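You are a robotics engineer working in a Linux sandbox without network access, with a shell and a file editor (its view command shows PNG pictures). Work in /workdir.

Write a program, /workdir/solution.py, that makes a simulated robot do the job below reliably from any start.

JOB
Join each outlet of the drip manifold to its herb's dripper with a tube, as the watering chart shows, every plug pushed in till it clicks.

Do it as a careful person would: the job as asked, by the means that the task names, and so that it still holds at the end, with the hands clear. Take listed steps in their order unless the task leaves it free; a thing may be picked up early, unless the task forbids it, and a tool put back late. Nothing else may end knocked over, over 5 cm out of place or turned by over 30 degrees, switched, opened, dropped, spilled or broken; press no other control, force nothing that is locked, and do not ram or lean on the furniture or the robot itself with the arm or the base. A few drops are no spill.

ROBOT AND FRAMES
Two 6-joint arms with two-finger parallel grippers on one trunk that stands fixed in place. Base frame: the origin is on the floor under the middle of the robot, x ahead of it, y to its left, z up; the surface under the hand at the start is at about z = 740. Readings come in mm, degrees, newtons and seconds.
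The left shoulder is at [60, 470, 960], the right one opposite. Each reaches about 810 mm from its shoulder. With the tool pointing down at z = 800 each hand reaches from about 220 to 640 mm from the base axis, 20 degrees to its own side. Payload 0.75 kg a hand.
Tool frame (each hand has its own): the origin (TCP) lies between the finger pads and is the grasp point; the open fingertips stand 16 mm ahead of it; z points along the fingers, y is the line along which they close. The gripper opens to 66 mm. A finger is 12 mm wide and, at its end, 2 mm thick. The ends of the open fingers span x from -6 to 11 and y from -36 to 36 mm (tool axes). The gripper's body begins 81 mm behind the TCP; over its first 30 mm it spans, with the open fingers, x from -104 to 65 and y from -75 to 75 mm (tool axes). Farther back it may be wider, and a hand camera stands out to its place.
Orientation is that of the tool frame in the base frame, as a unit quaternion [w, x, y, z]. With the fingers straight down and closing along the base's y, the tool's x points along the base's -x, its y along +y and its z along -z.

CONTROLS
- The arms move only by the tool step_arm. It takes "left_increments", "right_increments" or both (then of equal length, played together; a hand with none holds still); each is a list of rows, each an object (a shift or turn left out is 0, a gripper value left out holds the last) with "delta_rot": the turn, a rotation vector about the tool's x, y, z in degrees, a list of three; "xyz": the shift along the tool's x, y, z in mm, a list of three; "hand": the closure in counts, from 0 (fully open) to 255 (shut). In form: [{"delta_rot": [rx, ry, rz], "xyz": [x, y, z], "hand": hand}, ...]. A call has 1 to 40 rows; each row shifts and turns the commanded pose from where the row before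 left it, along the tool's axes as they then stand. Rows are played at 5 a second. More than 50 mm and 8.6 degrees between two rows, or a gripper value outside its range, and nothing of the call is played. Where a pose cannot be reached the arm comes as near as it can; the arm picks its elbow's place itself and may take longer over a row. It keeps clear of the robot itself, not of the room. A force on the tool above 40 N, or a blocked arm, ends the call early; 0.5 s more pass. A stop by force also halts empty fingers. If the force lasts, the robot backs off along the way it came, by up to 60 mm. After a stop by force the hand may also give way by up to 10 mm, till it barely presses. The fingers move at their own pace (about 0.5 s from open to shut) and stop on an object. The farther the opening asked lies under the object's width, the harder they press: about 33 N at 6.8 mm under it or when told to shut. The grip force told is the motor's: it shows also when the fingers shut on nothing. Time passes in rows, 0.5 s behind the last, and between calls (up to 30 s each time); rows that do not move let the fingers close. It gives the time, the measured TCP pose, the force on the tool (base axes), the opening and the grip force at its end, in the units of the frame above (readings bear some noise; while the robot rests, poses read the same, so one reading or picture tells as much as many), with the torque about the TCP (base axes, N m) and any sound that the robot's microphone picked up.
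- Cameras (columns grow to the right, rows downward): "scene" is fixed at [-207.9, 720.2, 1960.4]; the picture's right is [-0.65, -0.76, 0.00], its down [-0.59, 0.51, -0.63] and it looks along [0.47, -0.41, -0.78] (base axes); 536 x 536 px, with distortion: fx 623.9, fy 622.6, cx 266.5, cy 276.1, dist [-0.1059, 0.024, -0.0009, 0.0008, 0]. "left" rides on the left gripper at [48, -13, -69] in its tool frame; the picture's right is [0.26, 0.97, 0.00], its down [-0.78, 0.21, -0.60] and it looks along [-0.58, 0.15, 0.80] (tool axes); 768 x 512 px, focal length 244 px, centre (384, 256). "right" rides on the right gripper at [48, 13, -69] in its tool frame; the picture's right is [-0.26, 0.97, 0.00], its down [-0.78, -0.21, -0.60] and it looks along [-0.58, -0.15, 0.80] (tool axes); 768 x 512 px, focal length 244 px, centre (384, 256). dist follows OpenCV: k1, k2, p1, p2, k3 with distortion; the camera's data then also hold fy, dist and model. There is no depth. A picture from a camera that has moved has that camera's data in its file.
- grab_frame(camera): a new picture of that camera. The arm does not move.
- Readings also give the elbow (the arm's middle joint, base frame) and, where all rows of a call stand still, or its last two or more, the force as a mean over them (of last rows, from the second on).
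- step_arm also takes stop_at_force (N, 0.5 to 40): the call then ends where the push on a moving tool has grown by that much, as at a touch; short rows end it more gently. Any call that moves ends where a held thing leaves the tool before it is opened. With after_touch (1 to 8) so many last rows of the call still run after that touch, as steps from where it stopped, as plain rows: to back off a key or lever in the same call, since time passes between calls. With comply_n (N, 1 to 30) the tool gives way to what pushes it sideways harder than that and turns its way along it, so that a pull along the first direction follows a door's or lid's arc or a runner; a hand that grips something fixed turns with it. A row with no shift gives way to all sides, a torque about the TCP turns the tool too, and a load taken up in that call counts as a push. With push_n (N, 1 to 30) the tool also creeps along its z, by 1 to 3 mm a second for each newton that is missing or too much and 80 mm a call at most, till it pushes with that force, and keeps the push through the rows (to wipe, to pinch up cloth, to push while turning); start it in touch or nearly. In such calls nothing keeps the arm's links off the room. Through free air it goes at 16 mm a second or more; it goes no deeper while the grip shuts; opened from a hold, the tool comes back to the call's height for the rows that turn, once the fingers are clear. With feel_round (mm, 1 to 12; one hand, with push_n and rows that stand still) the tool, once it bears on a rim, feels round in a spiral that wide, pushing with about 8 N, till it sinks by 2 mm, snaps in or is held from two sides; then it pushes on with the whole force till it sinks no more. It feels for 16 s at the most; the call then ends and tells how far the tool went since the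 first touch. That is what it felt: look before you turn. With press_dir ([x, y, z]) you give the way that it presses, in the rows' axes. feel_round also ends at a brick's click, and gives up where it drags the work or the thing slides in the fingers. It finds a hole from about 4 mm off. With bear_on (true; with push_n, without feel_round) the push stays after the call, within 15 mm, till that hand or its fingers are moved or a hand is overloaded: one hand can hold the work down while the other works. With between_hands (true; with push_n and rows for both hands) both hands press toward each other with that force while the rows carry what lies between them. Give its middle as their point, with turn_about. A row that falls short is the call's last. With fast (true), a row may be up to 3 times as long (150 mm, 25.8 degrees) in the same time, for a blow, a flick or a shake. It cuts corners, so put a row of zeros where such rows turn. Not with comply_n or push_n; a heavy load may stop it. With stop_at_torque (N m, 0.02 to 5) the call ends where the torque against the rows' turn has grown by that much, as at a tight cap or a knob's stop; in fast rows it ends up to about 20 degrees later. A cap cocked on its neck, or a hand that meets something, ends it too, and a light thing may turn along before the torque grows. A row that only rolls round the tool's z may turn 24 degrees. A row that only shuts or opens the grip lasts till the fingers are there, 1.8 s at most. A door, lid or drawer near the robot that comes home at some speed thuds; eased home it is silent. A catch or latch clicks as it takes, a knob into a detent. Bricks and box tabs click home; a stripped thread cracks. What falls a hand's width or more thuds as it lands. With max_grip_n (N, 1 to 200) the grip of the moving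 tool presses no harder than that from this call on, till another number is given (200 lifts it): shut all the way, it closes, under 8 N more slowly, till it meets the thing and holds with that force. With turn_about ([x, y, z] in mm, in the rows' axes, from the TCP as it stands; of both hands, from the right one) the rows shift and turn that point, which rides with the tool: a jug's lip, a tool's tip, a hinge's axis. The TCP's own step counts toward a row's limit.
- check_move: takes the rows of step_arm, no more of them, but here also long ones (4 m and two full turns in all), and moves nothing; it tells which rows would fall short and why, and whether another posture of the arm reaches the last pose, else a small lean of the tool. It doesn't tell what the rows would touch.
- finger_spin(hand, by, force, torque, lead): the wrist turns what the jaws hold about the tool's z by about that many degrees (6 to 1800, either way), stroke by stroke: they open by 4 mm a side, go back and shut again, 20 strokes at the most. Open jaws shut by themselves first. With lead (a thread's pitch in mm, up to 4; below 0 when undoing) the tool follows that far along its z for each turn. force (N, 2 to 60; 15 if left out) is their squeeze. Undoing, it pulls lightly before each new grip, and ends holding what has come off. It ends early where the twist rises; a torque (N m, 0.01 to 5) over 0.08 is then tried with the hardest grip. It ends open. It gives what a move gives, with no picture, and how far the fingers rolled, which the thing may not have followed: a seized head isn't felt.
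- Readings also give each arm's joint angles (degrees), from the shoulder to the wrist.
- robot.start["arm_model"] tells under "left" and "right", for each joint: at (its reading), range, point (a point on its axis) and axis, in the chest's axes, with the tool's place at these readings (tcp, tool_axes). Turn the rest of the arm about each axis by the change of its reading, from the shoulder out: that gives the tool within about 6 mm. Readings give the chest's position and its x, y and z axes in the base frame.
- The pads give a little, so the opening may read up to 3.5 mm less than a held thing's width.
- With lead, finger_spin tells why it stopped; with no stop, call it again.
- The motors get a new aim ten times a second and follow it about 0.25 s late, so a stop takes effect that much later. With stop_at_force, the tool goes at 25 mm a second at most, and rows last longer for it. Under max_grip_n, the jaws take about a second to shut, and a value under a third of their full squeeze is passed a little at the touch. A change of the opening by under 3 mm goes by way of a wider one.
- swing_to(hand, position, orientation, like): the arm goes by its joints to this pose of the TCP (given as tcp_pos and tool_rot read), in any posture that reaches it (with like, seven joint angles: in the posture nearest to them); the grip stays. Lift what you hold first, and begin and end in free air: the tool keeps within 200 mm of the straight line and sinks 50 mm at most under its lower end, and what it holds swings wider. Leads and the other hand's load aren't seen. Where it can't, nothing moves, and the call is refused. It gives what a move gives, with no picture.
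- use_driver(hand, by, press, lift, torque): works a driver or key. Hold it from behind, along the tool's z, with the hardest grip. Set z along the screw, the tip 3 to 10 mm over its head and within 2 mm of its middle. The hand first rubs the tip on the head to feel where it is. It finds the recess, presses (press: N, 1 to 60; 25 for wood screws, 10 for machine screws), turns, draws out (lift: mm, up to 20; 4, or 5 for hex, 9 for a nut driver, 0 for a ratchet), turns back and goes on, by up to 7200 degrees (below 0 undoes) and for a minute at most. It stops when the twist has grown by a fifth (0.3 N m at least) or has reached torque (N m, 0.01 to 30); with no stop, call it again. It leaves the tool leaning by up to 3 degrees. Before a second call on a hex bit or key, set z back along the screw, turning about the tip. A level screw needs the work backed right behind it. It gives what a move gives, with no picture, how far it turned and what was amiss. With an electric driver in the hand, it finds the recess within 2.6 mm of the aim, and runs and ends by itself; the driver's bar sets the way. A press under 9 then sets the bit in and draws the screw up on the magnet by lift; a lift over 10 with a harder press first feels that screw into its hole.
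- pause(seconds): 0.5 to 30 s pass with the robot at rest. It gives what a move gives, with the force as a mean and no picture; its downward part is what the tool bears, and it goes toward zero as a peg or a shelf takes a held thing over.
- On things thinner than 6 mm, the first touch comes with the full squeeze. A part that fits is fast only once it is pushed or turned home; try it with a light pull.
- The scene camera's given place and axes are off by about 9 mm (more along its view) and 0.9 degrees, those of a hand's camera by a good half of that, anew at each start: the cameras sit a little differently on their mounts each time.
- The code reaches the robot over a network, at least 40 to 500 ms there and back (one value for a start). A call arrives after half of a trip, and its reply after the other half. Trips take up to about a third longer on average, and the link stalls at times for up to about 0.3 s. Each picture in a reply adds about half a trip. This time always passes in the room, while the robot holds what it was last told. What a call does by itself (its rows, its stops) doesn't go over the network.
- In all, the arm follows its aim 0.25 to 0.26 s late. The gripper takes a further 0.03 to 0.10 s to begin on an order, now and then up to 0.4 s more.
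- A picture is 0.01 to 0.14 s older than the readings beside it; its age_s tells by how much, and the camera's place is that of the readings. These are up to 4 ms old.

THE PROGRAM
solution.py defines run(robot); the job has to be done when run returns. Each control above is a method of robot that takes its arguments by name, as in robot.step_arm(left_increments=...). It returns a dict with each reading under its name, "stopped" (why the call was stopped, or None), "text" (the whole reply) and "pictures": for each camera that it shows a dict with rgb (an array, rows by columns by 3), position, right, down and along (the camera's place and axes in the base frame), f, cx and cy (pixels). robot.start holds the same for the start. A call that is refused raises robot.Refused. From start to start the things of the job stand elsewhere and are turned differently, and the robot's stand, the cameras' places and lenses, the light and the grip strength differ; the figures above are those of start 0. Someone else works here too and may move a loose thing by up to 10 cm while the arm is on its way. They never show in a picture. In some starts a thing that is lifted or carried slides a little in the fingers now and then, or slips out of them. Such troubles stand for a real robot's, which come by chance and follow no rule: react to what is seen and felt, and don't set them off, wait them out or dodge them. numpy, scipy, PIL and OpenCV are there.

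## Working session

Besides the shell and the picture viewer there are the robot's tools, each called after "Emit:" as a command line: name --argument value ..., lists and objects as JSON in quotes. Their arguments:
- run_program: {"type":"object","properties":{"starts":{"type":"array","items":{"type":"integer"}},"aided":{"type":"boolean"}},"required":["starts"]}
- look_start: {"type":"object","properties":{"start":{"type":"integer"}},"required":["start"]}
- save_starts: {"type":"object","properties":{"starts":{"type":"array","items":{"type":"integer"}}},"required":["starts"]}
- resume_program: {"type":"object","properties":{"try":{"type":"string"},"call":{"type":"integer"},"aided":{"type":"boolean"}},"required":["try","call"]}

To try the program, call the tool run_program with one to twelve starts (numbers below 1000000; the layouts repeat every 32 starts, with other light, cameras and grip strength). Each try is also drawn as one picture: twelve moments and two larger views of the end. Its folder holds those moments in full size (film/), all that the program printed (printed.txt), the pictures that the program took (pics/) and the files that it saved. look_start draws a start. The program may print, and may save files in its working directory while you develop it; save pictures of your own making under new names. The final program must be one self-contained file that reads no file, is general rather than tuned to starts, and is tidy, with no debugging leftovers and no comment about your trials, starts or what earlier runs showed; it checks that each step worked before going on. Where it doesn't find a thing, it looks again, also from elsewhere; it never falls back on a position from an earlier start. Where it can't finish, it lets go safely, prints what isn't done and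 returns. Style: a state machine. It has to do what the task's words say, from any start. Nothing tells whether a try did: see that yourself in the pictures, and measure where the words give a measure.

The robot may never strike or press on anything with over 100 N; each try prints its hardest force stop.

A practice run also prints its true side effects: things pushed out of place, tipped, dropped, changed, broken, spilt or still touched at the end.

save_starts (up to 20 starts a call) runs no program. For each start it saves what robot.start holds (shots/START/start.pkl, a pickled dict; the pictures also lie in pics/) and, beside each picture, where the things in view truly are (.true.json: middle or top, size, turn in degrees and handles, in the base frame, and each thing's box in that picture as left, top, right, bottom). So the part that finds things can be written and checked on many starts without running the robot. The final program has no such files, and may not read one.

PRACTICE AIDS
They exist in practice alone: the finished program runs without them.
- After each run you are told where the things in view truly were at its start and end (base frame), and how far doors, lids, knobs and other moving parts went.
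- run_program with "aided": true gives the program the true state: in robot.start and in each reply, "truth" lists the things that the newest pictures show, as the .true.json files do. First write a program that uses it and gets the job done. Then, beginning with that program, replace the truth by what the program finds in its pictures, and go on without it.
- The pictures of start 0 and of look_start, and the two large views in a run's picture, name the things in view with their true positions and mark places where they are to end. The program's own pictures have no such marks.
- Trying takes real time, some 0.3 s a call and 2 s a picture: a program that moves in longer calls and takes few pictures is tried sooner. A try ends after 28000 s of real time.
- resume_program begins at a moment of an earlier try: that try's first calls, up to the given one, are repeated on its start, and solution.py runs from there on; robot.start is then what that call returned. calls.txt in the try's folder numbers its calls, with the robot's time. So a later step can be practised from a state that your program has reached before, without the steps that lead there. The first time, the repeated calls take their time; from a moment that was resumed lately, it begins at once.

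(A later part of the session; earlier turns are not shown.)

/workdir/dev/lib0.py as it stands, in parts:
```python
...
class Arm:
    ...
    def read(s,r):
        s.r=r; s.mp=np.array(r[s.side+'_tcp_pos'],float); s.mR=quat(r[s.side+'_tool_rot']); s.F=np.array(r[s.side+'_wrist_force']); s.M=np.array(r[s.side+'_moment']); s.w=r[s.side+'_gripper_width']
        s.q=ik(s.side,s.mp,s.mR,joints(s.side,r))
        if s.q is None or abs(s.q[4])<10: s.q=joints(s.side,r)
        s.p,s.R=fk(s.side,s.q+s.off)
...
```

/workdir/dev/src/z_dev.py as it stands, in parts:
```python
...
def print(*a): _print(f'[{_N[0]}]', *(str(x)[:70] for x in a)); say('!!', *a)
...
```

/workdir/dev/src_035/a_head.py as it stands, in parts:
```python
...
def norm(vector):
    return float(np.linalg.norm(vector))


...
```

```bash
cd /workdir/dev; cat src/h_rows.py src/g_tubes.py; cat sim.py ed.py mk.sh
```

```text
# --------------------------------------------------------------------- keeping track of a row

SEAT_HEIGHT = PLUG_LENGTH / 2
BLOCK_HALF_LENGTH, BLOCK_TOP = 107.0, 775.0


def green(rgb):
    return ramp((rgb[..., 1] - rgb[..., 0]) / (rgb[..., 1] + 12), 0.08, 0.2)


def block_fit(picture):
    """A measure of how well a pose of the manifold suits the ends of its green block in the picture."""
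    greenness = (2 * green(cv2.GaussianBlur(picture.rgb, (0, 0), 1)) - 1) * (1 - picture.finger_mask())
    ends = np.array([[end * (BLOCK_HALF_LENGTH + beyond), -ahead, BLOCK_TOP] for end in (-1, 1)
                     for beyond in (-28, -21, -14, -7, 7, 14, 21, 28) for ahead in (0, 12, 22, 32)])
    on_block = np.sign(BLOCK_HALF_LENGTH - np.abs(ends[:, 0]))

    def fit(middle, azimuth):
        pixels = picture.project(np.r_[middle, 0] + ends @ about_z(azimuth).T)
        inside = ((pixels > 0) & (pixels < picture.size - 1)).all(1)
        return 5 * (sample(greenness, pixels) * on_block * inside).mean()

    return fit


def follow_row(pictures, row, further_fits=()):
    """Moves the row to where the pictures show its sockets, free or plugged."""
    steps = (np.arange(6) - 2.5) * row.spacing
    free = [top[:2] for picture in pictures
            for score, top in find_sockets(picture, row, row.middle, (150, 130 + steps[-1])) if score > 0.35]
    plugged = [picture.at_height(pixels.mean(0), row.height + SEAT_HEIGHT)[:2]
               for picture in pictures for pixels in orange_spots(picture, 60)]
    marks = [np.reshape(plugged if number in row.taken else free, (-1, 2)) for number in range(6)]
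    slack = np.array([10.0 if number in row.taken else 5.0 for number in range(6)])

    def agreement(middle, azimuth):
        tops = middle + steps[:, None] * heading(azimuth)[:2]
        gaps = np.array([np.linalg.norm(own - top, axis=1).min(initial=99) for own, top in zip(marks, tops)])
        return (ramp(gaps / slack, 2, 0.6).sum() + sum(fit(middle, azimuth) for fit in further_fits)
                - 0.6 * ramp(norm(middle - row.middle), 8, 24) - abs(azimuth - row.azimuth) / 60)

    poses = [(row.middle, row.azimuth)]
    for first, second in combinations(range(6), 2):
        for a, b in product(marks[first], marks[second]):
            azimuth = azimuth_of(b - a)
            if abs(norm(b - a) - (steps[second] - steps[first])) < 8 and abs(azimuth + 90) < 50:
                middle = (a + b - (steps[first] + steps[second]) * heading(azimuth)[:2]) / 2
                poses.append((middle, azimuth))
    scores = np.array([agreement(*pose) for pose in poses])
    best = 0 if scores[0] > scores.max() - 0.4 else scores.argmax()
    rival = max((score for score, (middle, _) in zip(scores, poses) if norm(middle - poses[best][0]) > 20),
                default=0)
    if scores[best] < max(3.5, rival + 0.8):
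        raise Setback(f"the {row.name}s are not clearly in sight")
    row.middle, row.azimuth = poses[best]


def socket_top(pictures, row, expected, tolerance):
    """The top of the free socket near the expected place, from the pictures that show it."""
    seen = []
    for picture in pictures:
        hits = find_sockets(picture, row, expected, (tolerance, tolerance), 0.5)
        if hits and hits[0][0] > 0.32:
            seen.append((picture, picture.project(hits[0][1])))
    if not seen or seen[-1][0] is not pictures[-1]:
        raise Moved(f"the {row.name} is not where it was")
    return least_squares(lambda top: np.r_[np.concatenate([picture.project(top) - pixel
                                                           for picture, pixel in seen]),
                                           1.2 * (top[2] - row.height)], expected, loss="soft_l1").x


def sits_in(picture, top):
    """Whether the picture shows a plug pushed fully into the socket that has this top."""
    seated = Plug(top + SEAT_HEIGHT * UP, -UP)
    plug = fit_plug(seated, [picture], lambda plug: np.r_[0.4 * (plug.middle - seated.middle)[:2],
                                                          60 * plug.axis[:2]], (5, 3, 2))
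    return plug.quality > 0.5 and norm(plug.middle - seated.middle) < 5


# ------------------------------------------------------------------------- room for the hands

HAND_BOXES = (((-35, -75, -135), (35, 75, -70)), ((-108, -28, -135), (-35, 28, -81)),
              ((35, -30, -100), (68, 30, -55)), ((-40, -40, -240), (40, 40, -135)))
HAND_BODY = np.vstack([list(product(*(np.linspace(low, high, (high - low) // 25 + 2) for low, high in zip(*box))))
                       for box in HAND_BOXES])
FINGER_THICKNESSES = ((16, 2), (0, 7), (-20, 20), (-30, 30), (-40, 38), (-60, 45))
LEAST_HAND_GAP, LEAST_FINGER_GAP = 18.0, 5.0


def hand_points(pose, opening):
    """Points all over the hand at this pose: body, bracket, camera and wrist, then the fingers."""
    fingers = [[PAD_MIDDLE + edge * (5 + 0.25 * (FINGER_TIP - z)), side * (opening / 2 + outward * thickness), z]
               for z, thickness in FINGER_THICKNESSES for edge, side, outward in product((-1, 1), (-1, 1), (0, 0.5, 1))]
    return pose[0] + np.vstack([HAND_BODY, fingers]) @ pose[1].T


def has_room(arm, pose, opening, partner_pose=None):
    """Whether the hand gets to this pose with ease and stays clear of the other hand there."""
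    if not arm.reaches_easily(*pose):
        return False
    gaps = cdist(hand_points(pose, opening), hand_points(partner_pose or arm.partner.pose, arm.partner.opening))
    gaps[len(HAND_BODY):, len(HAND_BODY):] += LEAST_HAND_GAP - LEAST_FINGER_GAP
    return gaps.min() > LEAST_HAND_GAP


class Obstacles:
    """The boxes on the table that a hand has to keep clear of."""

    def __init__(self, rows, chart_stand):
        self.boxes = []
        for row in rows:
            axes = about_z(row.azimuth + 90)
            for ahead, behind, half_length, top in row.bulk:
                self.boxes.append((np.r_[row.middle, 0], axes, [-ahead, -half_length, TABLE_Z],
                                   [behind, half_length, top]))
        self.boxes.append((np.r_[chart_stand[:2], TABLE_Z], about_z(chart_stand[2]) @ about_y(CHART_LEAN),
                           [0, -405, 0], [120, 20, 310]))

    def clearance(self, points):
        gaps = []
        for origin, axes, low, high in self.boxes:
            own = (points - origin) @ axes
            gaps.append(np.linalg.norm(own - np.clip(own, low, high), axis=1).min())
        return min(gaps)


# ---------------------------------------------------------------------------- picking up tubes

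TRACE_STEP, TRACE_START, TRACE_END = 4.0, 20.0, 132.0
TAILS = np.arange(-TRACE_STEP, TRACE_END + 1, TRACE_STEP)
PLUG_TAIL, BEST_TAIL, LONGEST_GOOD_TAIL = 4.0, 56.0, 74.0


@dataclass
class Pick:
    """A way to grip a lying plug or its tube; tail is how far behind the plug's middle."""
    plug: Plug
    point: np.ndarray
    axes: np.ndarray
    opening: float
    tail: float
    cost: float

    @property
    def by_plug(self):
        return self.tail == PLUG_TAIL

    def pose(self, gap):
        """The tool pose at which the fingertips are this far short of the table."""
        tips = np.array([finger_outline(self.opening / 2, side)[::2] for side in (1, -1)]) @ self.axes[2]
        position = self.point - PAD_MIDDLE * self.axes[:, 0]
        height = position[2] + tips.min() - TABLE_Z
        return position - (height / self.axes[2, 2] + gap) * self.axes[:, 2], self.axes

    def viewing_pose(self, gap):
        """A pose on the way down from which the camera sees the plug as well."""
        position, axes = self.pose(gap)
        return position + max(self.tail - BEST_TAIL, 0) * self.plug.axis, axes

    def load(self, pose):
        """The plug in the tool frame once the fingers have shut at this pose."""
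        if not self.by_plug:
            return hanging_by_tube(self.tail)
        return self.plug.seen_from(*pose).between_pads()


def hanging_by_tube(tail):
    """The plug in the tool frame when its tube is held, which sets itself square to the fingers."""
    return Plug(np.array([PAD_MIDDLE + tail, 0, FINGER_TIP - 5]), np.array([1.0, 0, 0]))


def darkest_path(ridge, start):
    """The gently bending path, setting out to the right, that keeps best to the ridge."""
    paths = (start + np.c_[np.zeros(7), np.arange(-3, 4)])[:, None]
    courses, scores = np.zeros(7), -0.02 * np.arange(-3, 4) ** 2
    bends = np.radians(np.arange(-12, 13, 3))
    for _ in range(int((TRACE_END - TRACE_START) / TRACE_STEP)):
        courses = (courses[:, None] + bends).ravel()
        paths = np.repeat(paths, len(bends), 0)
        ends = paths[:, -1] + TRACE_STEP * np.c_[np.cos(courses), np.sin(courses)]
        scores = (scores[:, None] - 5 * bends ** 2).ravel() + sample(ridge, ends)
        order = np.argsort(-scores)
        cells = np.round(np.c_[ends, 15 * courses])[order]
        kept = order[np.sort(np.unique(cells, axis=0, return_index=True)[1])[:120]]
        paths, courses, scores = np.concatenate([paths, ends[:, None]], 1)[kept], courses[kept], scores[kept]
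    return paths[0]


def trace_tube(picture, plug):
    """Follows a tube over the table: for each of TAILS its place, direction and the room beside it."""
    frame = np.array([-plug.axis, np.cross(UP, -plug.axis)])
    centre = np.array([40, 130])
    origin = plug.middle - (PLUG_RADIUS - TUBE_RADIUS) * UP - centre @ frame
    image, shown = picture.flatten(origin, *frame, int(TRACE_END) + 65, 2 * centre[1])
    dark = darkness(image)
    ridge = np.where(shown, cv2.GaussianBlur(ramp(dark, 0.15, 0.75), (0, 0), 1.3), 0.2).astype(np.float32)
    stuff = (np.maximum(ramp(dark, 0.35, 0.55), orange(image)) * shown).astype(np.float32)
    outline = np.vstack([body_outline(Plug(plug.along(shift), plug.axis), picture) for shift in (0, -BOOT_LENGTH)])
    own = cv2.convexHull(np.round((picture.at_height(outline, origin[2]) - origin) @ frame.T).astype(np.int32))
    cv2.polylines(cv2.fillConvexPoly(stuff, own, 0), [own], True, 0, 6)

    on_plug = TAILS < TRACE_START
    path = np.vstack([centre + TAILS[on_plug, None] * [1, 0], darkest_path(ridge, centre + [TRACE_START, 0])])
    tangents = unit(np.gradient(cv2.blur(path, (1, 5), borderType=cv2.BORDER_REPLICATE), axis=0))
    offsets = np.arange(6.0, 24.0)
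    beside = path[:, None, None] + (np.array([offsets, -offsets])[..., None]
                                    * (tangents[:, ::-1] * [1, -1])[:, None, None])
    crowded = (sample(stuff, beside) > 0.5).any(1)
    room = np.where(crowded.any(1), offsets[crowded.argmax(1)], offsets[-1])
    room[(sample(ridge, path) < 0.4) & (TAILS > TRACE_START + 8)] = 0
    points = origin + path @ frame
    points[on_plug, 2] = plug.middle[2]
    return points, tangents @ frame, room


def ways_to_pick(picture, plug):
    """All ways to grip this plug or its tube for which the fingers have room on the table."""
    points, tangents, room = trace_tube(picture, plug)
    beside, nearby = (cv2.erode(room[:, None], np.ones((length, 1)))[:, 0] for length in (5, 13))
    picks = []
    for point, tangent, tail, free, unmixed in zip(points, tangents, TAILS, beside, nearby):
        if tail == PLUG_TAIL and free >= 14:
            cost, pitches, rolls = max(20 - free, 0) / 3, (-25, -28, -20, -15, 0, 15, 30), (0, -12, 12)
            opening = np.clip(free + 8, 22, 30)
        elif 44 <= tail <= TRACE_END - 10 and free >= 8:
            cost = abs(tail - BEST_TAIL) / 25 + max(17 - free, 0) / 6 + max(17 - unmixed, 0) / 6
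            pitches, rolls, opening = (0, 12, -15, 24, 36), (0, -10, 10, -20, 20), np.clip(free + 4, 13, 24)
        else:
            continue
        for pitch, roll in product(pitches, rolls):
            axes = about_z(azimuth_of(tangent)) @ turn([roll, 0, 0]) @ pointing(0, pitch)
            picks.append(Pick(plug, point, axes, opening, tail,
                              cost + abs(pitch - pitches[0]) / 25 + abs(roll) / 8 + 4 * (1 - plug.quality)))
    return picks


def can_pick(arm, pick, obstacles):
    down, above = pick.pose(-3), pick.viewing_pose(90)
    if not all(arm.reaches_easily(*pose) for pose in (down, pick.pose(40))):
        return False
    return obstacles.clearance(np.vstack([hand_points(down, pick.opening), hand_points(above, FULL_OPENING)])) > 4


def is_gone(picture, plug):
    """Whether the place of a plug is in plain view and shows no orange."""
    pixels = picture.project(plug.middle + np.array(list(product((-16, -8, 0, 8, 16), (-16, -8, 0, 8, 16), (0,)))))
    return picture.shows(pixels).all() and orange(sample(picture.rgb, pixels)).max() < 0.5


def shut_on(arm, pick):
    """Sets the fingers down astride the plug or tube and shuts them; an arched tube is felt for higher up."""
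    arm.open_to(pick.opening)
    arm.settle(*pick.pose(15), tolerance=1.5)
    narrowed = 2 * (PLUG_RADIUS if pick.by_plug else TUBE_RADIUS) + 4
    for opening in (narrowed, 0) if abs(pick.axes[2, 1]) > 0.1 else (0,):
        arm.move(replace(pick, opening=arm.opening).pose(-2.5), step=4, touching=True, stop_at_force=20)
        arm.relax()
        arm.open_to(opening)
    for gap in (14, 28):
        if arm.opening < TUBE_OPENING[0] and not pick.by_plug:
            arm.open_to(pick.opening)
            arm.move(pick.pose(gap), step=10)
            arm.open_to(0)
    arm.load, arm.by_plug = pick.load(arm.pose), pick.by_plug


# kinematic dry run
exec(open('off.py').read())
import json,collections,traceback
np.set_printoptions(precision=0,suppress=True)
DEAD_BAND=np.zeros(6)
ROWS=[]
for s in [f'023_start{s}' for s in (0,1,2,3,5,6,7,8,9,10,11,12)]+[f'029_start{s}' for s in range(13,21)]:
    st=pickle.load(open(f'/workdir/runs/{s}/log.pkl','rb'))[1]; d=next(st[k][1] for k in sorted(st) if st[k][0]=='FETCH'); ROWS.append((d['rows'],d['job']['chart_stand'],s))
START=pickle.load(open('/workdir/shots/0/start.pkl','rb'))
class RB:
    start=START
    class Refused(Exception): pass
class Pic:
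    def __init__(s,a): s.arm=a; s.position=a.position+a.axes@a.mount[0]
    def project(s,p): return np.asarray(p)[...,:2]*100
Arm.look=lambda s:Pic(s)
Arm.rest=lambda s,t:None
W=collections.defaultdict(list); G={}
def note(kind,val,info): W[kind,G['state']].append((val,G['seed'],info))
def play(rows,**o):
    job=G['job']; G['calls']+=1
    poses={a:[a.forward(a.joints)] for a in rows}
    for a,rr in rows.items():
        for r in rr:
            if 'hand' in r:
                a.opening=66*(1-r['hand']/255) if r['hand']<255 else G['thick']
            if 'delta_rot' in r:
                p,x=poses[a][-1]; poses[a].append((p+x@r['xyz'],x@turn(r['delta_rot'])))
                assert norm(r['xyz'])<50 and norm(r['delta_rot'])<8.6,(r,G['state'])
    n=max(map(len,poses.values())); ob=Obstacles(job.rows,job.chart_stand)
    for i in range(1,n):
        P={a:(poses[a][min(i,len(poses[a])-1)] if a in poses else a.pose) for a in job.arms}
        pts={a:hand_points(P[a],a.opening) for a in P}
        if norm(P[job.left][0]-P[job.right][0])<350: d=cdist(*pts.values()); d[len(HAND_BODY):,len(HAND_BODY):]+=13; note('gap',d.min(),(P[job.left][0],P[job.right][0]))
        for a in poses:
            j=a.solution(*P[a])
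            note('bend',-1 if j is None else j[4],(a.side,P[a][0]))
            if P[a][0][2]<960:
                body=pts[a][:len(HAND_BODY)]
                note('obst',ob.clearance(body),(a.side,P[a][0])); note('table',body[:,2].min()-740,(a.side,P[a][0]))
                if G['state'] not in('INSERT',): note('fing',ob.clearance(pts[a][len(HAND_BODY):]),(a.side,P[a][0]))
    if n>1:
        for a in rows: a.joints=a.aim.copy()

    return {'stopped':None}
def plugs_on_table(pic,around=None,reach=np.inf):
    a=pic.arm
    return [p for t in G['tubes'] for p in t if (norm(p.middle-around)<reach if around is not None else norm((p.middle-pic.position)[:2])<260)]
def trace_tube(pic,plug):
    pts=plug.middle-TAILS[:,None]*plug.axis; pts[TAILS>=20,2]=743
    room=np.full(len(TAILS),23.)
    if plug.crowded: room[TAILS<plug.crowded]=0
    return pts,np.tile(-plug.axis,(len(TAILS),1)),room
_bear=Arm.bear_down
def bear(a,rest,depth,wiggle=0):
    _bear(a,rest,min(depth,9),0)
    if depth>16 and G['rng'].random()>G['fail']: a.clicked=True
Arm.bear_down=bear
def feel_into_hole(a):
    a.clicked=G['rng'].random()>G['fail']
is_gone=lambda *a:False
plug_in_hand=lambda p,e:e
follow_row=block_fit=lambda *a:None
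def socket_top(p,r,e,t):
    if G['rng'].random()<G['fail']: raise Moved('moved')
    return e
sightings=lambda *a:[]
_shut=shut_on
def shut_on(arm,pick):
    G['thick']=12.5 if pick.by_plug else 3.3; _shut(arm,pick); G['tubes']=[t for t in G['tubes'] if not any(p is pick.plug for p in t)]; G['last']=pick
    G['picks'].append(f"{arm.side[0]}{pick.tail:.0f}/{arm.load.pitch:.0f}")
_tp,_tt=take_plug,take_tube
def take_plug(*a): G['thick']=12.5; _tp(*a)
def take_tube(*a): G['thick']=3.3; _tt(*a)
plugs_in_air=lambda p,e,r:[e if G['state']=='UNPLUG' else G['hang']]
_present=Job.present
def present(s):
    r=_present(s); g=G['rng']; lean=np.radians(min(abs(g.normal(0,18)),45)); h=heading(g.uniform(0,360))
    off=g.normal(0,1,3)*([6,6,3] if s.half_done else [12,12,24]); 
    G['hang']=Plug(s.hanging.middle+off,np.sin(lean)*h-np.cos(lean)*UP); return r
Job.present=present
_lay=Job.lay_down
def lay_down(s,arm):
    _lay(s,arm); G['tubes'].append([mk(arm.position*[1,1,0]+[0,0,747],-heading(azimuth_of(arm.axes[:,2])))])
Job.lay_down=lay_down
def mk(m,ax):
    p=Plug(np.array(m,float),ax); p.crowded=G['rng'].choice([0,20,90],p=G['crowd']); return p
def tubes(s):
    out={}
    for d in pickle.load(open(f'/workdir/runs/{s}/log.pkl','rb'))[0][:13]:
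        for t in d['truth']:
            if t['name']=='drip tube': c=np.array(t['centre']); cur=out.setdefault(next((k for k in out if norm(c-k)<6),tuple(c)),[])
            elif t['name']=='tube plug' and all(norm(p.middle-t['centre'])>6 for p in cur):
                ax=heading(t['yaw']+90); ax*=np.sign((np.array(t['centre'])-c)@ax); cur.append(mk(t['centre'][:2]+[747],ax))
    for k,t in out.items():
        if not t and os.environ.get('V'): _p(s,'no plugs',np.array(k),len(out))
    return [t for t in out.values() if t]+[[mk([330,-330,747],heading(180))] for t in out.values() if not t]
def one(seed,fail=0,crowd=(1,0,0),verbose=False):
    g=np.random.default_rng(seed); job=Job(RB()); rows,stand,s=ROWS[seed%20]
    G.update(job=job,seed=seed,rng=g,fail=fail,crowd=crowd,calls=0,picks=[]); G['tubes']=tubes(s)
    for r,v in zip(job.rows,rows): r.middle,r.azimuth=v[0].copy(),v[1]
    if seed>=20: job.outlets.middle+=g.uniform(-1,1,2)*[10,15]; job.outlets.azimuth+=g.uniform(-4,4)
    job.chart_stand=stand; job.links={1:0,3:1,0:2,5:3,2:4,4:5}
    for a in job.arms: a.aim=a.joints=a.solution(*inward_pose(a,(340,50+300*a.sign,1030),15,15))
    job.split=max((3,4,2,5,1),key=job.drippers_in_reach); st=State.CHOOSE; seq=f'{job.split}/{job.drippers_in_reach(job.split)}'
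    while st is not State.DONE:
        if st is State.PRESENT and job.half_done and g.random()<G.get('slip',0): job.loaded[0].opening=0; st=State.RECOVER
        if st is State.UNPLUG: G['thick']=12.5
        G['state']=st.name; seq+={'CHOOSE':' ','CHECK':'k','SWAP':'S','RECOVER':'!','LET_GO':'L','LOCATE':'?'}.get(st.name,st.name[0].lower()); st=job.advance(st)
    _p(seed,G['calls'],seq,G['picks'],'OK' if len(job.outlets.taken)==6 else ('FAIL',[[(p.middle,p.axis*100) for p in t] for t in G['tubes']],job.drippers.middle))
_p=print; MSG=collections.Counter()
def print(t): MSG[re.sub(r'\[.*','',t)]+=1
import re
_fw=first_with_room
def first_with_room(arm,poses,partner_pose=None):
    poses=list(poses)
    try: return _fw(arm,poses,partner_pose)
    except Setback:
        if os.environ.get('V'):
            _p(G['seed'],G['state'],arm.side,'partner',arm.partner.position,round(azimuth_of(arm.partner.axes[:,2])))
            for p in poses: _p('   ',p[0],round(azimuth_of(p[1][:,2])),round(angle_between(p[1][:,2],-UP)),arm.solution(*p),round(cdist(hand_points(p,arm.opening),hand_points(partner_pose or arm.partner.pose,arm.partner.opening)).min()))
        raise
_wt=way_to_take
def way_to_take(arm,plug,grips,azs):
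    try: return _wt(arm,plug,grips,azs)
    except Setback:
        if os.environ.get('V'):
            _p(G['seed'],'way',arm.side,plug.middle,plug.axis*100,'partner',arm.partner.position,round(azimuth_of(arm.partner.axes[:,2])),len(grips))
            for az in azs:
                p=taking_pose(plug,-5,grips[0],az,0.7); _p('   ',az,arm.solution(*p),round(cdist(hand_points(p,44),hand_points(arm.partner.pose,arm.partner.opening)).min()))
        raise
def summary():
    for k in sorted(W):
        v=sorted(W[k],key=lambda e:e[0]); lim=dict(gap=16,bend=12,obst=8,table=10,fing=8)[k[0]]
        if v[0][0]<lim: _p(k,len({e[1] for e in v if e[0]<lim}),'seeds; worst',round(v[0][0]),v[0][1:])
    for m,c in MSG.most_common(): _p(c,m)
if __name__=='__main__':
    a,b=int(sys.argv[1]),int(sys.argv[2]); fail=float(sys.argv[3]); crowd=eval(sys.argv[4])
    MEETINGS=MEETINGS[int(os.environ.get('M',0)):]+MEETINGS[:int(os.environ.get('M',0))]
    G['slip']=float(os.environ.get('SLIP',0))
    for seed in range(a,b): one(seed,fail,crowd)
    summary()
def _f(f): return '/workdir/dev/src/'+f+('' if f.endswith('.py') else '.py')
def sub(f,a,b):
    f=_f(f); s=open(f).read(); assert s.count(a)==1,(f,a,s.count(a)); open(f,'w').write(s.replace(a,b))
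def cut(f,a,b,new):
    """replace from the start of a up to the start of b (None: the end)"""
    f=_f(f); s=open(f).read(); assert s.count(a)==1,(f,a,s.count(a)); i=s.index(a); j=len(s) if b is None else s.index(b,i+1); open(f,'w').write(s[:i]+new+s[j:])
#!/bin/bash
# mk.sh [final | RUN CALL]
cd /workdir
if [ "$1" = final ]; then cat dev/src/[a-y]_*.py > solution.py
else cat dev/src/[a-z]_*.py > solution.py; [ -n "$1" ] && sed -i "s/^RESUME = None/RESUME = ('$1', $2)/" solution.py; fi
python -m py_compile solution.py && wc -l solution.py
```

```bash
cd /workdir/dev; cp -r src src_037; cat ../runs/037_start3/printed.txt; grep -n "^==" ../runs/037_start3/out.txt | sed -n 1,60p | cut -c1-60 | paste - - - ; cat t33.py t34.py
```

```text
[72] INSERT: the plug has not clicked
[86] INSERT: the plug does not come to rest over its socket
[101] INSERT: the plug has not clicked
[104] INSERT: the plug does not get to its dripper as it sits in the right h
[159] INSERT: the plug does not come to rest over its socket
[173] INSERT: the plug does not come to rest over its socket
[196] INSERT: the plug has not clicked
[553] INSERT: the plug has not clicked
[567] heard pop
[567] TAKE: a move was stopped: stopped in row 11 (left hand): the arm was b
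[568] heard thud
[570] heard thud
[587] TAKE: a move was stopped: stopped in row 12 (left hand): the force on 
[590] heard pop
[615] INSERT: a move was stopped: stopped in row 4 (left hand): the arm was 
[617] CARRY: a move was stopped: stopped in row 6 (left hand): the arm was b
[619] CARRY: a move was stopped: stopped in row 4 (left hand): the arm was b
[623] INSERT: a move was stopped: stopped in row 5 (left hand): the arm was 
[626] SWAP: a move was stopped: stopped in row 12 (right hand): the force on
[628] CARRY: a move was stopped: stopped in row 21 (left hand): the arm was 
[645] heard pop
[684] INSERT: the outlets are not clearly in sight
[711] heard pop, pop
[718] heard pop
[720] heard thud, thud, thud
[720] UNPLUG: a move was stopped: stopped in row 16 (left hand): the held th
[749] FETCH: no tube is found that can be gripped
[778] FETCH: no tube is found that can be gripped
[807] FETCH: no tube is found that can be gripped
[856] TAKE: two tubes hang from the hand
[860] heard thud
[860] LET_GO: a move was stopped: stopped in row 5 (left hand): the arm was 
dev stop
[913] Not done: outlet 1 is not joined to its dripper.
[913] Not done: outlet 4 is not joined to its dripper.
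taken [1, 2, 4, 5] [0, 1, 3, 4, 5] calls 913 pics 229 t 1274 real 3114
2:== SURVEY call 0 outlet None real 0	118:== CHOOSE call 27 outlet None real 53	119:== FETCH call 27 outlet 5 real 53
142:== PRESENT call 41 outlet 5 real 84	145:== TAKE call 42 outlet 5 real 90	171:== CARRY call 58 outlet 5 real 127
173:== INSERT call 59 outlet 5 real 144	194:== RECOVER call 72 outlet 5 real 192	196:== CARRY call 73 outlet 5 real 194
198:== INSERT call 74 outlet 5 real 199	215:== RECOVER call 86 outlet 5 real 227	217:== CARRY call 87 outlet 5 real 231
219:== INSERT call 88 outlet 5 real 233	241:== RECOVER call 101 outlet 5 real 294	243:== CARRY call 102 outlet 5 real 296
245:== INSERT call 103 outlet 5 real 300	249:== RECOVER call 104 outlet 5 real 302	251:== LET_GO call 105 outlet 5 real 307
261:== FETCH call 114 outlet 5 real 353	285:== PRESENT call 129 outlet 5 real 390	288:== TAKE call 130 outlet 5 real 397
314:== CARRY call 146 outlet 5 real 436	316:== INSERT call 147 outlet 5 real 446	333:== RECOVER call 159 outlet 5 real 473
335:== CARRY call 160 outlet 5 real 476	337:== INSERT call 161 outlet 5 real 481	354:== RECOVER call 173 outlet 5 real 510
356:== CARRY call 174 outlet 5 real 512	358:== INSERT call 175 outlet 5 real 517	391:== RECOVER call 196 outlet 5 real 599
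393:== CARRY call 197 outlet 5 real 601	395:== INSERT call 198 outlet 5 real 607	415:== CARRY call 212 outlet 5 real 648
418:== INSERT call 214 outlet 5 real 662	437:== CHOOSE call 226 outlet 5 real 695	438:== FETCH call 226 outlet 2 real 695
461:== PRESENT call 240 outlet 2 real 722	464:== TAKE call 241 outlet 2 real 728	490:== CARRY call 257 outlet 2 real 768
492:== INSERT call 258 outlet 2 real 783	511:== CARRY call 271 outlet 2 real 823	514:== INSERT call 273 outlet 2 real 837
534:== CHOOSE call 286 outlet 2 real 877	535:== FETCH call 286 outlet 4 real 877	559:== PRESENT call 301 outlet 4 real 909
562:== TAKE call 302 outlet 4 real 917	588:== CARRY call 318 outlet 4 real 954	590:== INSERT call 319 outlet 4 real 966
609:== CARRY call 332 outlet 4 real 1012	612:== INSERT call 334 outlet 4 real 1026	633:== CHOOSE call 348 outlet 4 real 1067
634:== FETCH call 348 outlet 0 real 1067	656:== PRESENT call 362 outlet 0 real 1094	659:== TAKE call 363 outlet 0 real 1098
689:== CARRY call 381 outlet 0 real 1150	691:== INSERT call 382 outlet 0 real 1167	709:== PRESENT call 394 outlet 0 real 1214
711:== TAKE call 395 outlet 0 real 1225	733:== CARRY call 409 outlet 0 real 1270	735:== INSERT call 410 outlet 0 real 1284
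exec(open('off.py').read())
import re
D=[]
for d in sum((sorted(glob.glob(f'/workdir/runs/{r}_*')) for r in sys.argv[1].split(',')),[]):
    name=os.path.basename(d); R=Run(name); t=open(d+'/out.txt').read()
    for m in re.finditer(r'== TAKE call (\d+).*?\n(.*?)\n(?===)',t,re.S):
        if name=='037_start3' and int(m[1])>560: continue
        job=R.at(int(m[1]))
        if job.half_done: continue
        pics=re.findall(r'PIC (\d+)',m[2])
        if not pics: continue
        p=R.pic(int(pics[0])); giver=p.arm.partner
        top=giver.position[2]-max(100,0.8*giver.load.middle[0]+30)
        T=[np.array(x['centre']) for x in p.truth if 805<x['centre'][2]<top and x['centre'][0]<425 and not (abs(x['centre'][2]-830)<2 and x['centre'][0]>480)]
        for c in plugs_in_air(p,job.hanging,170):
            if not 800<c.middle[2]<top or job.is_seated(p,c): continue
            s=c.middle-p.position
            ok=any(angle_between(s,x-p.position)<2.5 for x in T)
            err=min((norm(c.middle-x) for x in T),default=999)
            D.append((name,int(pics[0]),ok,err,c.quality,tube_likeness(p,c),c.axis[2],norm(c.middle-job.hanging.middle),len(T),c.middle))
pickle.dump(D,open(f't33_{sys.argv[1]}.pkl','wb'))
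import pickle,numpy as np,glob,collections
np.set_printoptions(precision=2,suppress=True,linewidth=200)
D=sum((pickle.load(open(f,'rb')) for f in glob.glob('t33_*.pkl')),[])
G=collections.defaultdict(list)
for d in D: G[d[0],d[1]].append(d)
best=np.array([max((d for d in v if d[2]),key=lambda d:d[4])[3:8] for v in G.values() if any(d[2] for d in v)])
print(len(G),len(best)); print(np.percentile(best,[0,1,3,10,50,90,99],axis=0))
F=[d for d in D if not d[2]]; print(len(F)); print(np.percentile(np.array([d[3:8] for d in F]),[0,10,50,90,97,100],axis=0))
for d in sorted(F,key=lambda d:-d[5])[:25]: print(d[0],d[1],np.array(d[3:9]),d[9].round())
print('----')
seen=set()
for d in sorted(F,key=lambda d:-d[5]):
    k=(d[0],d[1],tuple((d[9]/20).round()))
    if d[8] and d[7]<140 and k not in seen: seen.add(k); print(d[0],d[1],np.array(d[3:8]),d[9].round(),'true:',[np.array(x[4:8]) for x in G[d[0],d[1]] if x[2]][:1])
```

```bash
cd /workdir/dev; awk '/== FETCH call 4[2-9]/,/== RECOVER call 567/' ../runs/037_start3/out.txt | awk '/== (FETCH|SWAP|CARRY|PRESENT|TAKE|INSERT|RECOVER)/ || /^[0-9]+ t=/ || /^!!/ || /MEET/' | tail -95 | cut -c1-170
```

```text
465 t=658 l8 [539 207 843] F=[-1  0  2] w=12.9 the left tool went since the first touch: [2.4, -1.8, -9.3] heard: snap stopped in row 8 (left hand): it sank and bears aga
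466 t=659 l1 [539 207 843] F=[0 0 0] w=12.9
467 t=660 l1 [539 208 843] F=[ 0  0 -1] w=35.9
468 t=662 l5 [518 242 854] F=[ 3 -2 -3] w=35.9
469 t=662 l2 [487 294 895] F=[ 3 -1 -4] w=35.9
== PRESENT call 469 outlet 3 real 1455
470 t=667 r18 [316 156 960] F=[2 0 2] w=3.5
== TAKE call 470 outlet 3 real 1470
471 t=668 l1 [485 294 896] F=[ 2  0 -3] w=65.5
472 t=669 l6 [296 257 955] F=[ 4 -1 -1] w=65.5
474 t=671 l3 [312 212 920] F=[-1  2  1] w=65.5
476 t=674 l9 [337 187 922] F=[ 0  0 -3] w=65.5
478 t=675 l1 [337 187 922] F=[ 0  1 -2] w=43.7
479 t=676 l3 [336 158 921] F=[-2  2  1] w=43.7
481 t=677 l1 [337 158 922] F=[-3  2  2] w=43.7
483 t=678 l1 [338 157 922] F=[-1  1  1] w=12.5
485 t=679 r1 [314 156 956] F=[0 0 1] w=36.3
486 t=684 r23 [ 342 -249 1032] F=[3 3 1] w=36.3
== CARRY call 486 outlet 3 real 1529
487 t=690 l27 [391  79 884] F=[-2  4  0] w=12.5
== INSERT call 487 outlet 3 real 1548
489 t=692 l4 [410  70 848] F=[ 0 -2  2] w=12.5
491 t=693 l4 [422  74 834] F=[ 0 -1  1] w=12.5
492 t=694 l1 [419  73 828] F=[-1  4  2] w=12.5
493 t=695 l2 [420  72 825] F=[-1  4  2] w=12.5
494 t=697 l4 [420  73 820] F=[0 1 5] w=12.5
495 t=702 l8 [420  74 813] F=[-3  1  3] w=12.5 the left tool went since the first touch: [0.2, 0.3, -5.3] heard: snap stopped in row 8 (left hand): it sank and bears agai
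496 t=703 l1 [420  74 813] F=[-2  1  1] w=12.5
497 t=704 l1 [420  73 813] F=[0 0 1] w=27.3
498 t=705 l5 [380  76 823] F=[ 2 -4 -4] w=27.3
499 t=706 l2 [319  74 864] F=[ 1 -4 -2] w=27.3
== FETCH call 499 outlet 1 real 1593
500 t=710 l17 [ 333  352 1028] F=[ 2 -1  1] w=27.3
501 t=711 r1 [ 340 -250 1032] F=[ 0 -2  0] w=65.9
502 t=712 r3 [ 383 -248  994] F=[-5 -2 -2] w=65.9
504 t=714 r1 [ 383 -248  994] F=[-5 -2 -2] w=65.9
505 t=715 r3 [ 495 -246  998] F=[-4 -2 -2] w=65.9
507 t=717 r5 [ 584 -196  843] F=[-8 -3  0] w=65.9
509 t=718 r2 [ 578 -201  788] F=[1 1 1] w=65.9
511 t=720 r1 [ 578 -201  787] F=[1 0 1] w=24.2
512 t=721 r1 [ 577 -201  771] F=[-6 -4  2] w=24.2
513 t=722 r1 [ 578 -200  770] F=[-6 -3  1] w=24.2
514 t=723 r5 [ 585 -198  758] F=[-5 -2  6] w=23.8
515 t=724 r1 [ 585 -198  760] F=[-2  0  0] w=24.2
516 t=725 r1 [ 586 -197  760] F=[2 0 0] w=4.3
517 t=729 r19 [ 330 -205 1172] F=[3 2 2] w=4.3
== PRESENT call 517 outlet 1 real 1625
518 t=731 r6 [ 311  -60 1192] F=[-3 -6 -6] w=4.3
MEET (60, -20, 80, 35) 0
== TAKE call 518 outlet 1 real 1629
519 t=732 l1 [ 332  353 1028] F=[ 2 -1  0] w=65.9
520 t=736 l14 [ 317  104 1017] F=[-3  1  0] w=65.9
523 t=737
525 t=739 l6 [352  16 932] F=[-1  3  1] w=65.9
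527 t=746 l32 [344  -4 933] F=[-2  3  2] w=65.9
529 t=748 l1 [344  -5 933] F=[-1  3  0] w=44.1
530 t=749 l4 [363 -22 939] F=[-1  4  1] w=44.1
532 t=751 l1 [363 -23 938] F=[-1  2  1] w=12.5
534 t=752 l3 [363  35 937] F=[ 2 -3 -3] w=12.5
== CARRY call 534 outlet 1 real 1677
535 t=760 l38 [489 268 902] F=[ -5 -16   2] w=10.9 r38 [ 392  164 1076] F=[11 27  0] w=3.9
== INSERT call 535 outlet 1 real 1693
537 t=762 l5 [532 272 880] F=[-15 -12   4] w=10.9
539 t=764 l4 [542 267 861] F=[-13 -12   5] w=10.9
540 t=765 l2 [541 265 856] F=[-10 -14   7] w=10.9
541 t=766 l1 [540 264 852] F=[ -9 -13   6] w=10.9
542 t=766 l1 [538 264 850] F=[-10 -14   6] w=10.5
543 t=767 l2 [538 264 850] F=[-11 -14   6] w=10.5
544 t=768 l3 [540 265 853] F=[-10 -12   2] w=10.5
545 t=770 l7 [540 265 848] F=[-12 -14   8] w=10.5
546 t=773 l8 [541 263 844] F=[-2  1  3] w=10.1 the left tool went since the first touch: [0.6, -2.4, -4.1] stopped in row 8 (left hand): it sank and bears again, or is he
547 t=775 l7 [542 261 842] F=[-7  2 14] w=10.1
548 t=776 l3 [543 260 841] F=[-6  1 18] w=10.1
549 t=779 l14 [544 259 839] F=[-4  1 16] w=9.8
550 t=780 l1 [544 259 839] F=[-4  2  0] w=9.8
551 t=782 l7 [543 260 840] F=[  6   0 -10] w=9.8
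552 t=786 l15 [547 257 858] F=[ 2  0 -2] w=9.8
553 t=787 l2 [546 256 868] F=[ 0 -1 -3] w=9.8
!! INSERT: the plug has not clicked
== RECOVER call 553 outlet 1 real 1780
554 t=788
555 t=789 l1 [547 256 870] F=[-1  0 -2] w=26.5
556 t=792 l12 [ 335  348 1032] F=[ 4 -1  1] w=26.5
== PRESENT call 556 outlet 1 real 1796
557 t=796 r14 [ 342 -231 1194] F=[2 2 2] w=3.5
558 t=798 r7 [ 310  -61 1185] F=[-2 -4 -5] w=3.5
MEET (75, 0, 118, 85) 1
== TAKE call 558 outlet 1 real 1809
559 t=799 l1 [ 333  349 1031] F=[ 2 -1 -1] w=65.5
560 t=803 l18 [ 378  105 1016] F=[-4  3  0] w=65.5
563 t=804
565 t=806 l7 [363  17 886] F=[-4  3  2] w=65.5
567 t=809 l16 [372  16 887] F=[-1  0  3] w=65.9 the left wrist leant on something, up to 47 N heard: pop hardest press of base, trunk or arm so far: 47 N stops so far: 1 
!! TAKE: a move was stopped: stopped in row 11 (left hand): the arm was blocked (hand on something outside); the commanded pose is now the measured one
== RECOVER call 567 outlet 1 real 1863
```

```bash
cd /workdir/dev; cat > t35.py <<'E'
import re,glob,numpy as np
np.set_printoptions(precision=1,suppress=True,linewidth=200)
D=[]
for d in sorted(glob.glob('/workdir/runs/03[0-9]_*')):
    try: t=open(d+'/out.txt').read()
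    except: continue
    for m in re.finditer(r'== CARRY call (\d+).*?\n(.*?)\n(?===)',t,re.S):
        L=[l for l in m[2].split('\n') if re.match(r'\d+ t=',l)]
        if not L: continue
        F=re.findall(r' ([lr])\d+ \[([^\]]*)\] F=\[([^\]]*)\] w=(\S+)',L[-1])
        if len(F)==2:
            f=[np.array(x[2].split(),float) for x in F]; p=[np.array(x[1].split(),float) for x in F]
            lo=int(p[0][2]>p[1][2])
            D.append((np.linalg.norm(f[lo]),np.linalg.norm(f[1-lo]),d[-12:],m[1],f[lo],f[1-lo],np.linalg.norm(p[0]-p[1])))
print(len(D)); A=np.array([d[:2] for d in D]); print(np.percentile(A,[10,50,90,97,100],axis=0))
for d in sorted(D,key=lambda d:-min(d[:2]))[:14]: print(*[np.round(x,1) if not isinstance(x,str) else x for x in d])
E
python t35.py
```

```text
261
[[ 1.4  6.2]
 [ 2.2  8.8]
 [ 5.5 10.8]
 [ 6.8 12.2]
 [21.1 29.2]]
21.1 27.4 s/037_start3 620 [ -2. -21.   0.] [ 8. 26. -3.] 222.1
16.9 29.2 s/037_start3 534 [ -5. -16.   2.] [11. 27.  0.] 224.7
16.0 25.7 s/037_start3 612 [ -4. -15.   4.] [ 9. 24. -1.] 226.5
8.3 9.7 /035_start17 353 [ 7.  4. -2.] [ 7. -6.  3.] 211.5
7.9 7.5 s/037_start3 102 [ 7.  3. -2.] [-5.  4. -4.] 199.7
7.0 9.4 /035_start17 304 [ 6.  3. -2.] [-6.  6. -4.] 208.8
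6.7 7.3 s/035_start0 233 [ 5.  4. -2.] [ 5. -5.  2.] 204.4
6.7 7.7 /035_start20 365 [ 5.  4. -2.] [ 5. -5.  3.] 214.0
7.3 6.7 s/037_start3 87 [ 5.  5. -2.] [ 5. -4.  2.] 200.3
6.7 6.7 s/037_start3 174 [ 4.  5. -2.] [ 4. -5.  2.] 207.7
6.6 10.7 /035_start17 151 [ 5.  3. -3.] [-7.  7. -4.] 208.3
6.6 9.4 /035_start20 757 [ 5.  3. -3.] [ 6. -7.  2.] 212.8
6.5 9.0 /030_start17 170 [-5.  4.  1.] [6. 6. 3.] 242.6
6.5 7.5 /037_start11 58 [-5. -4.  1.] [ 6. -4.  2.] 212.3
```

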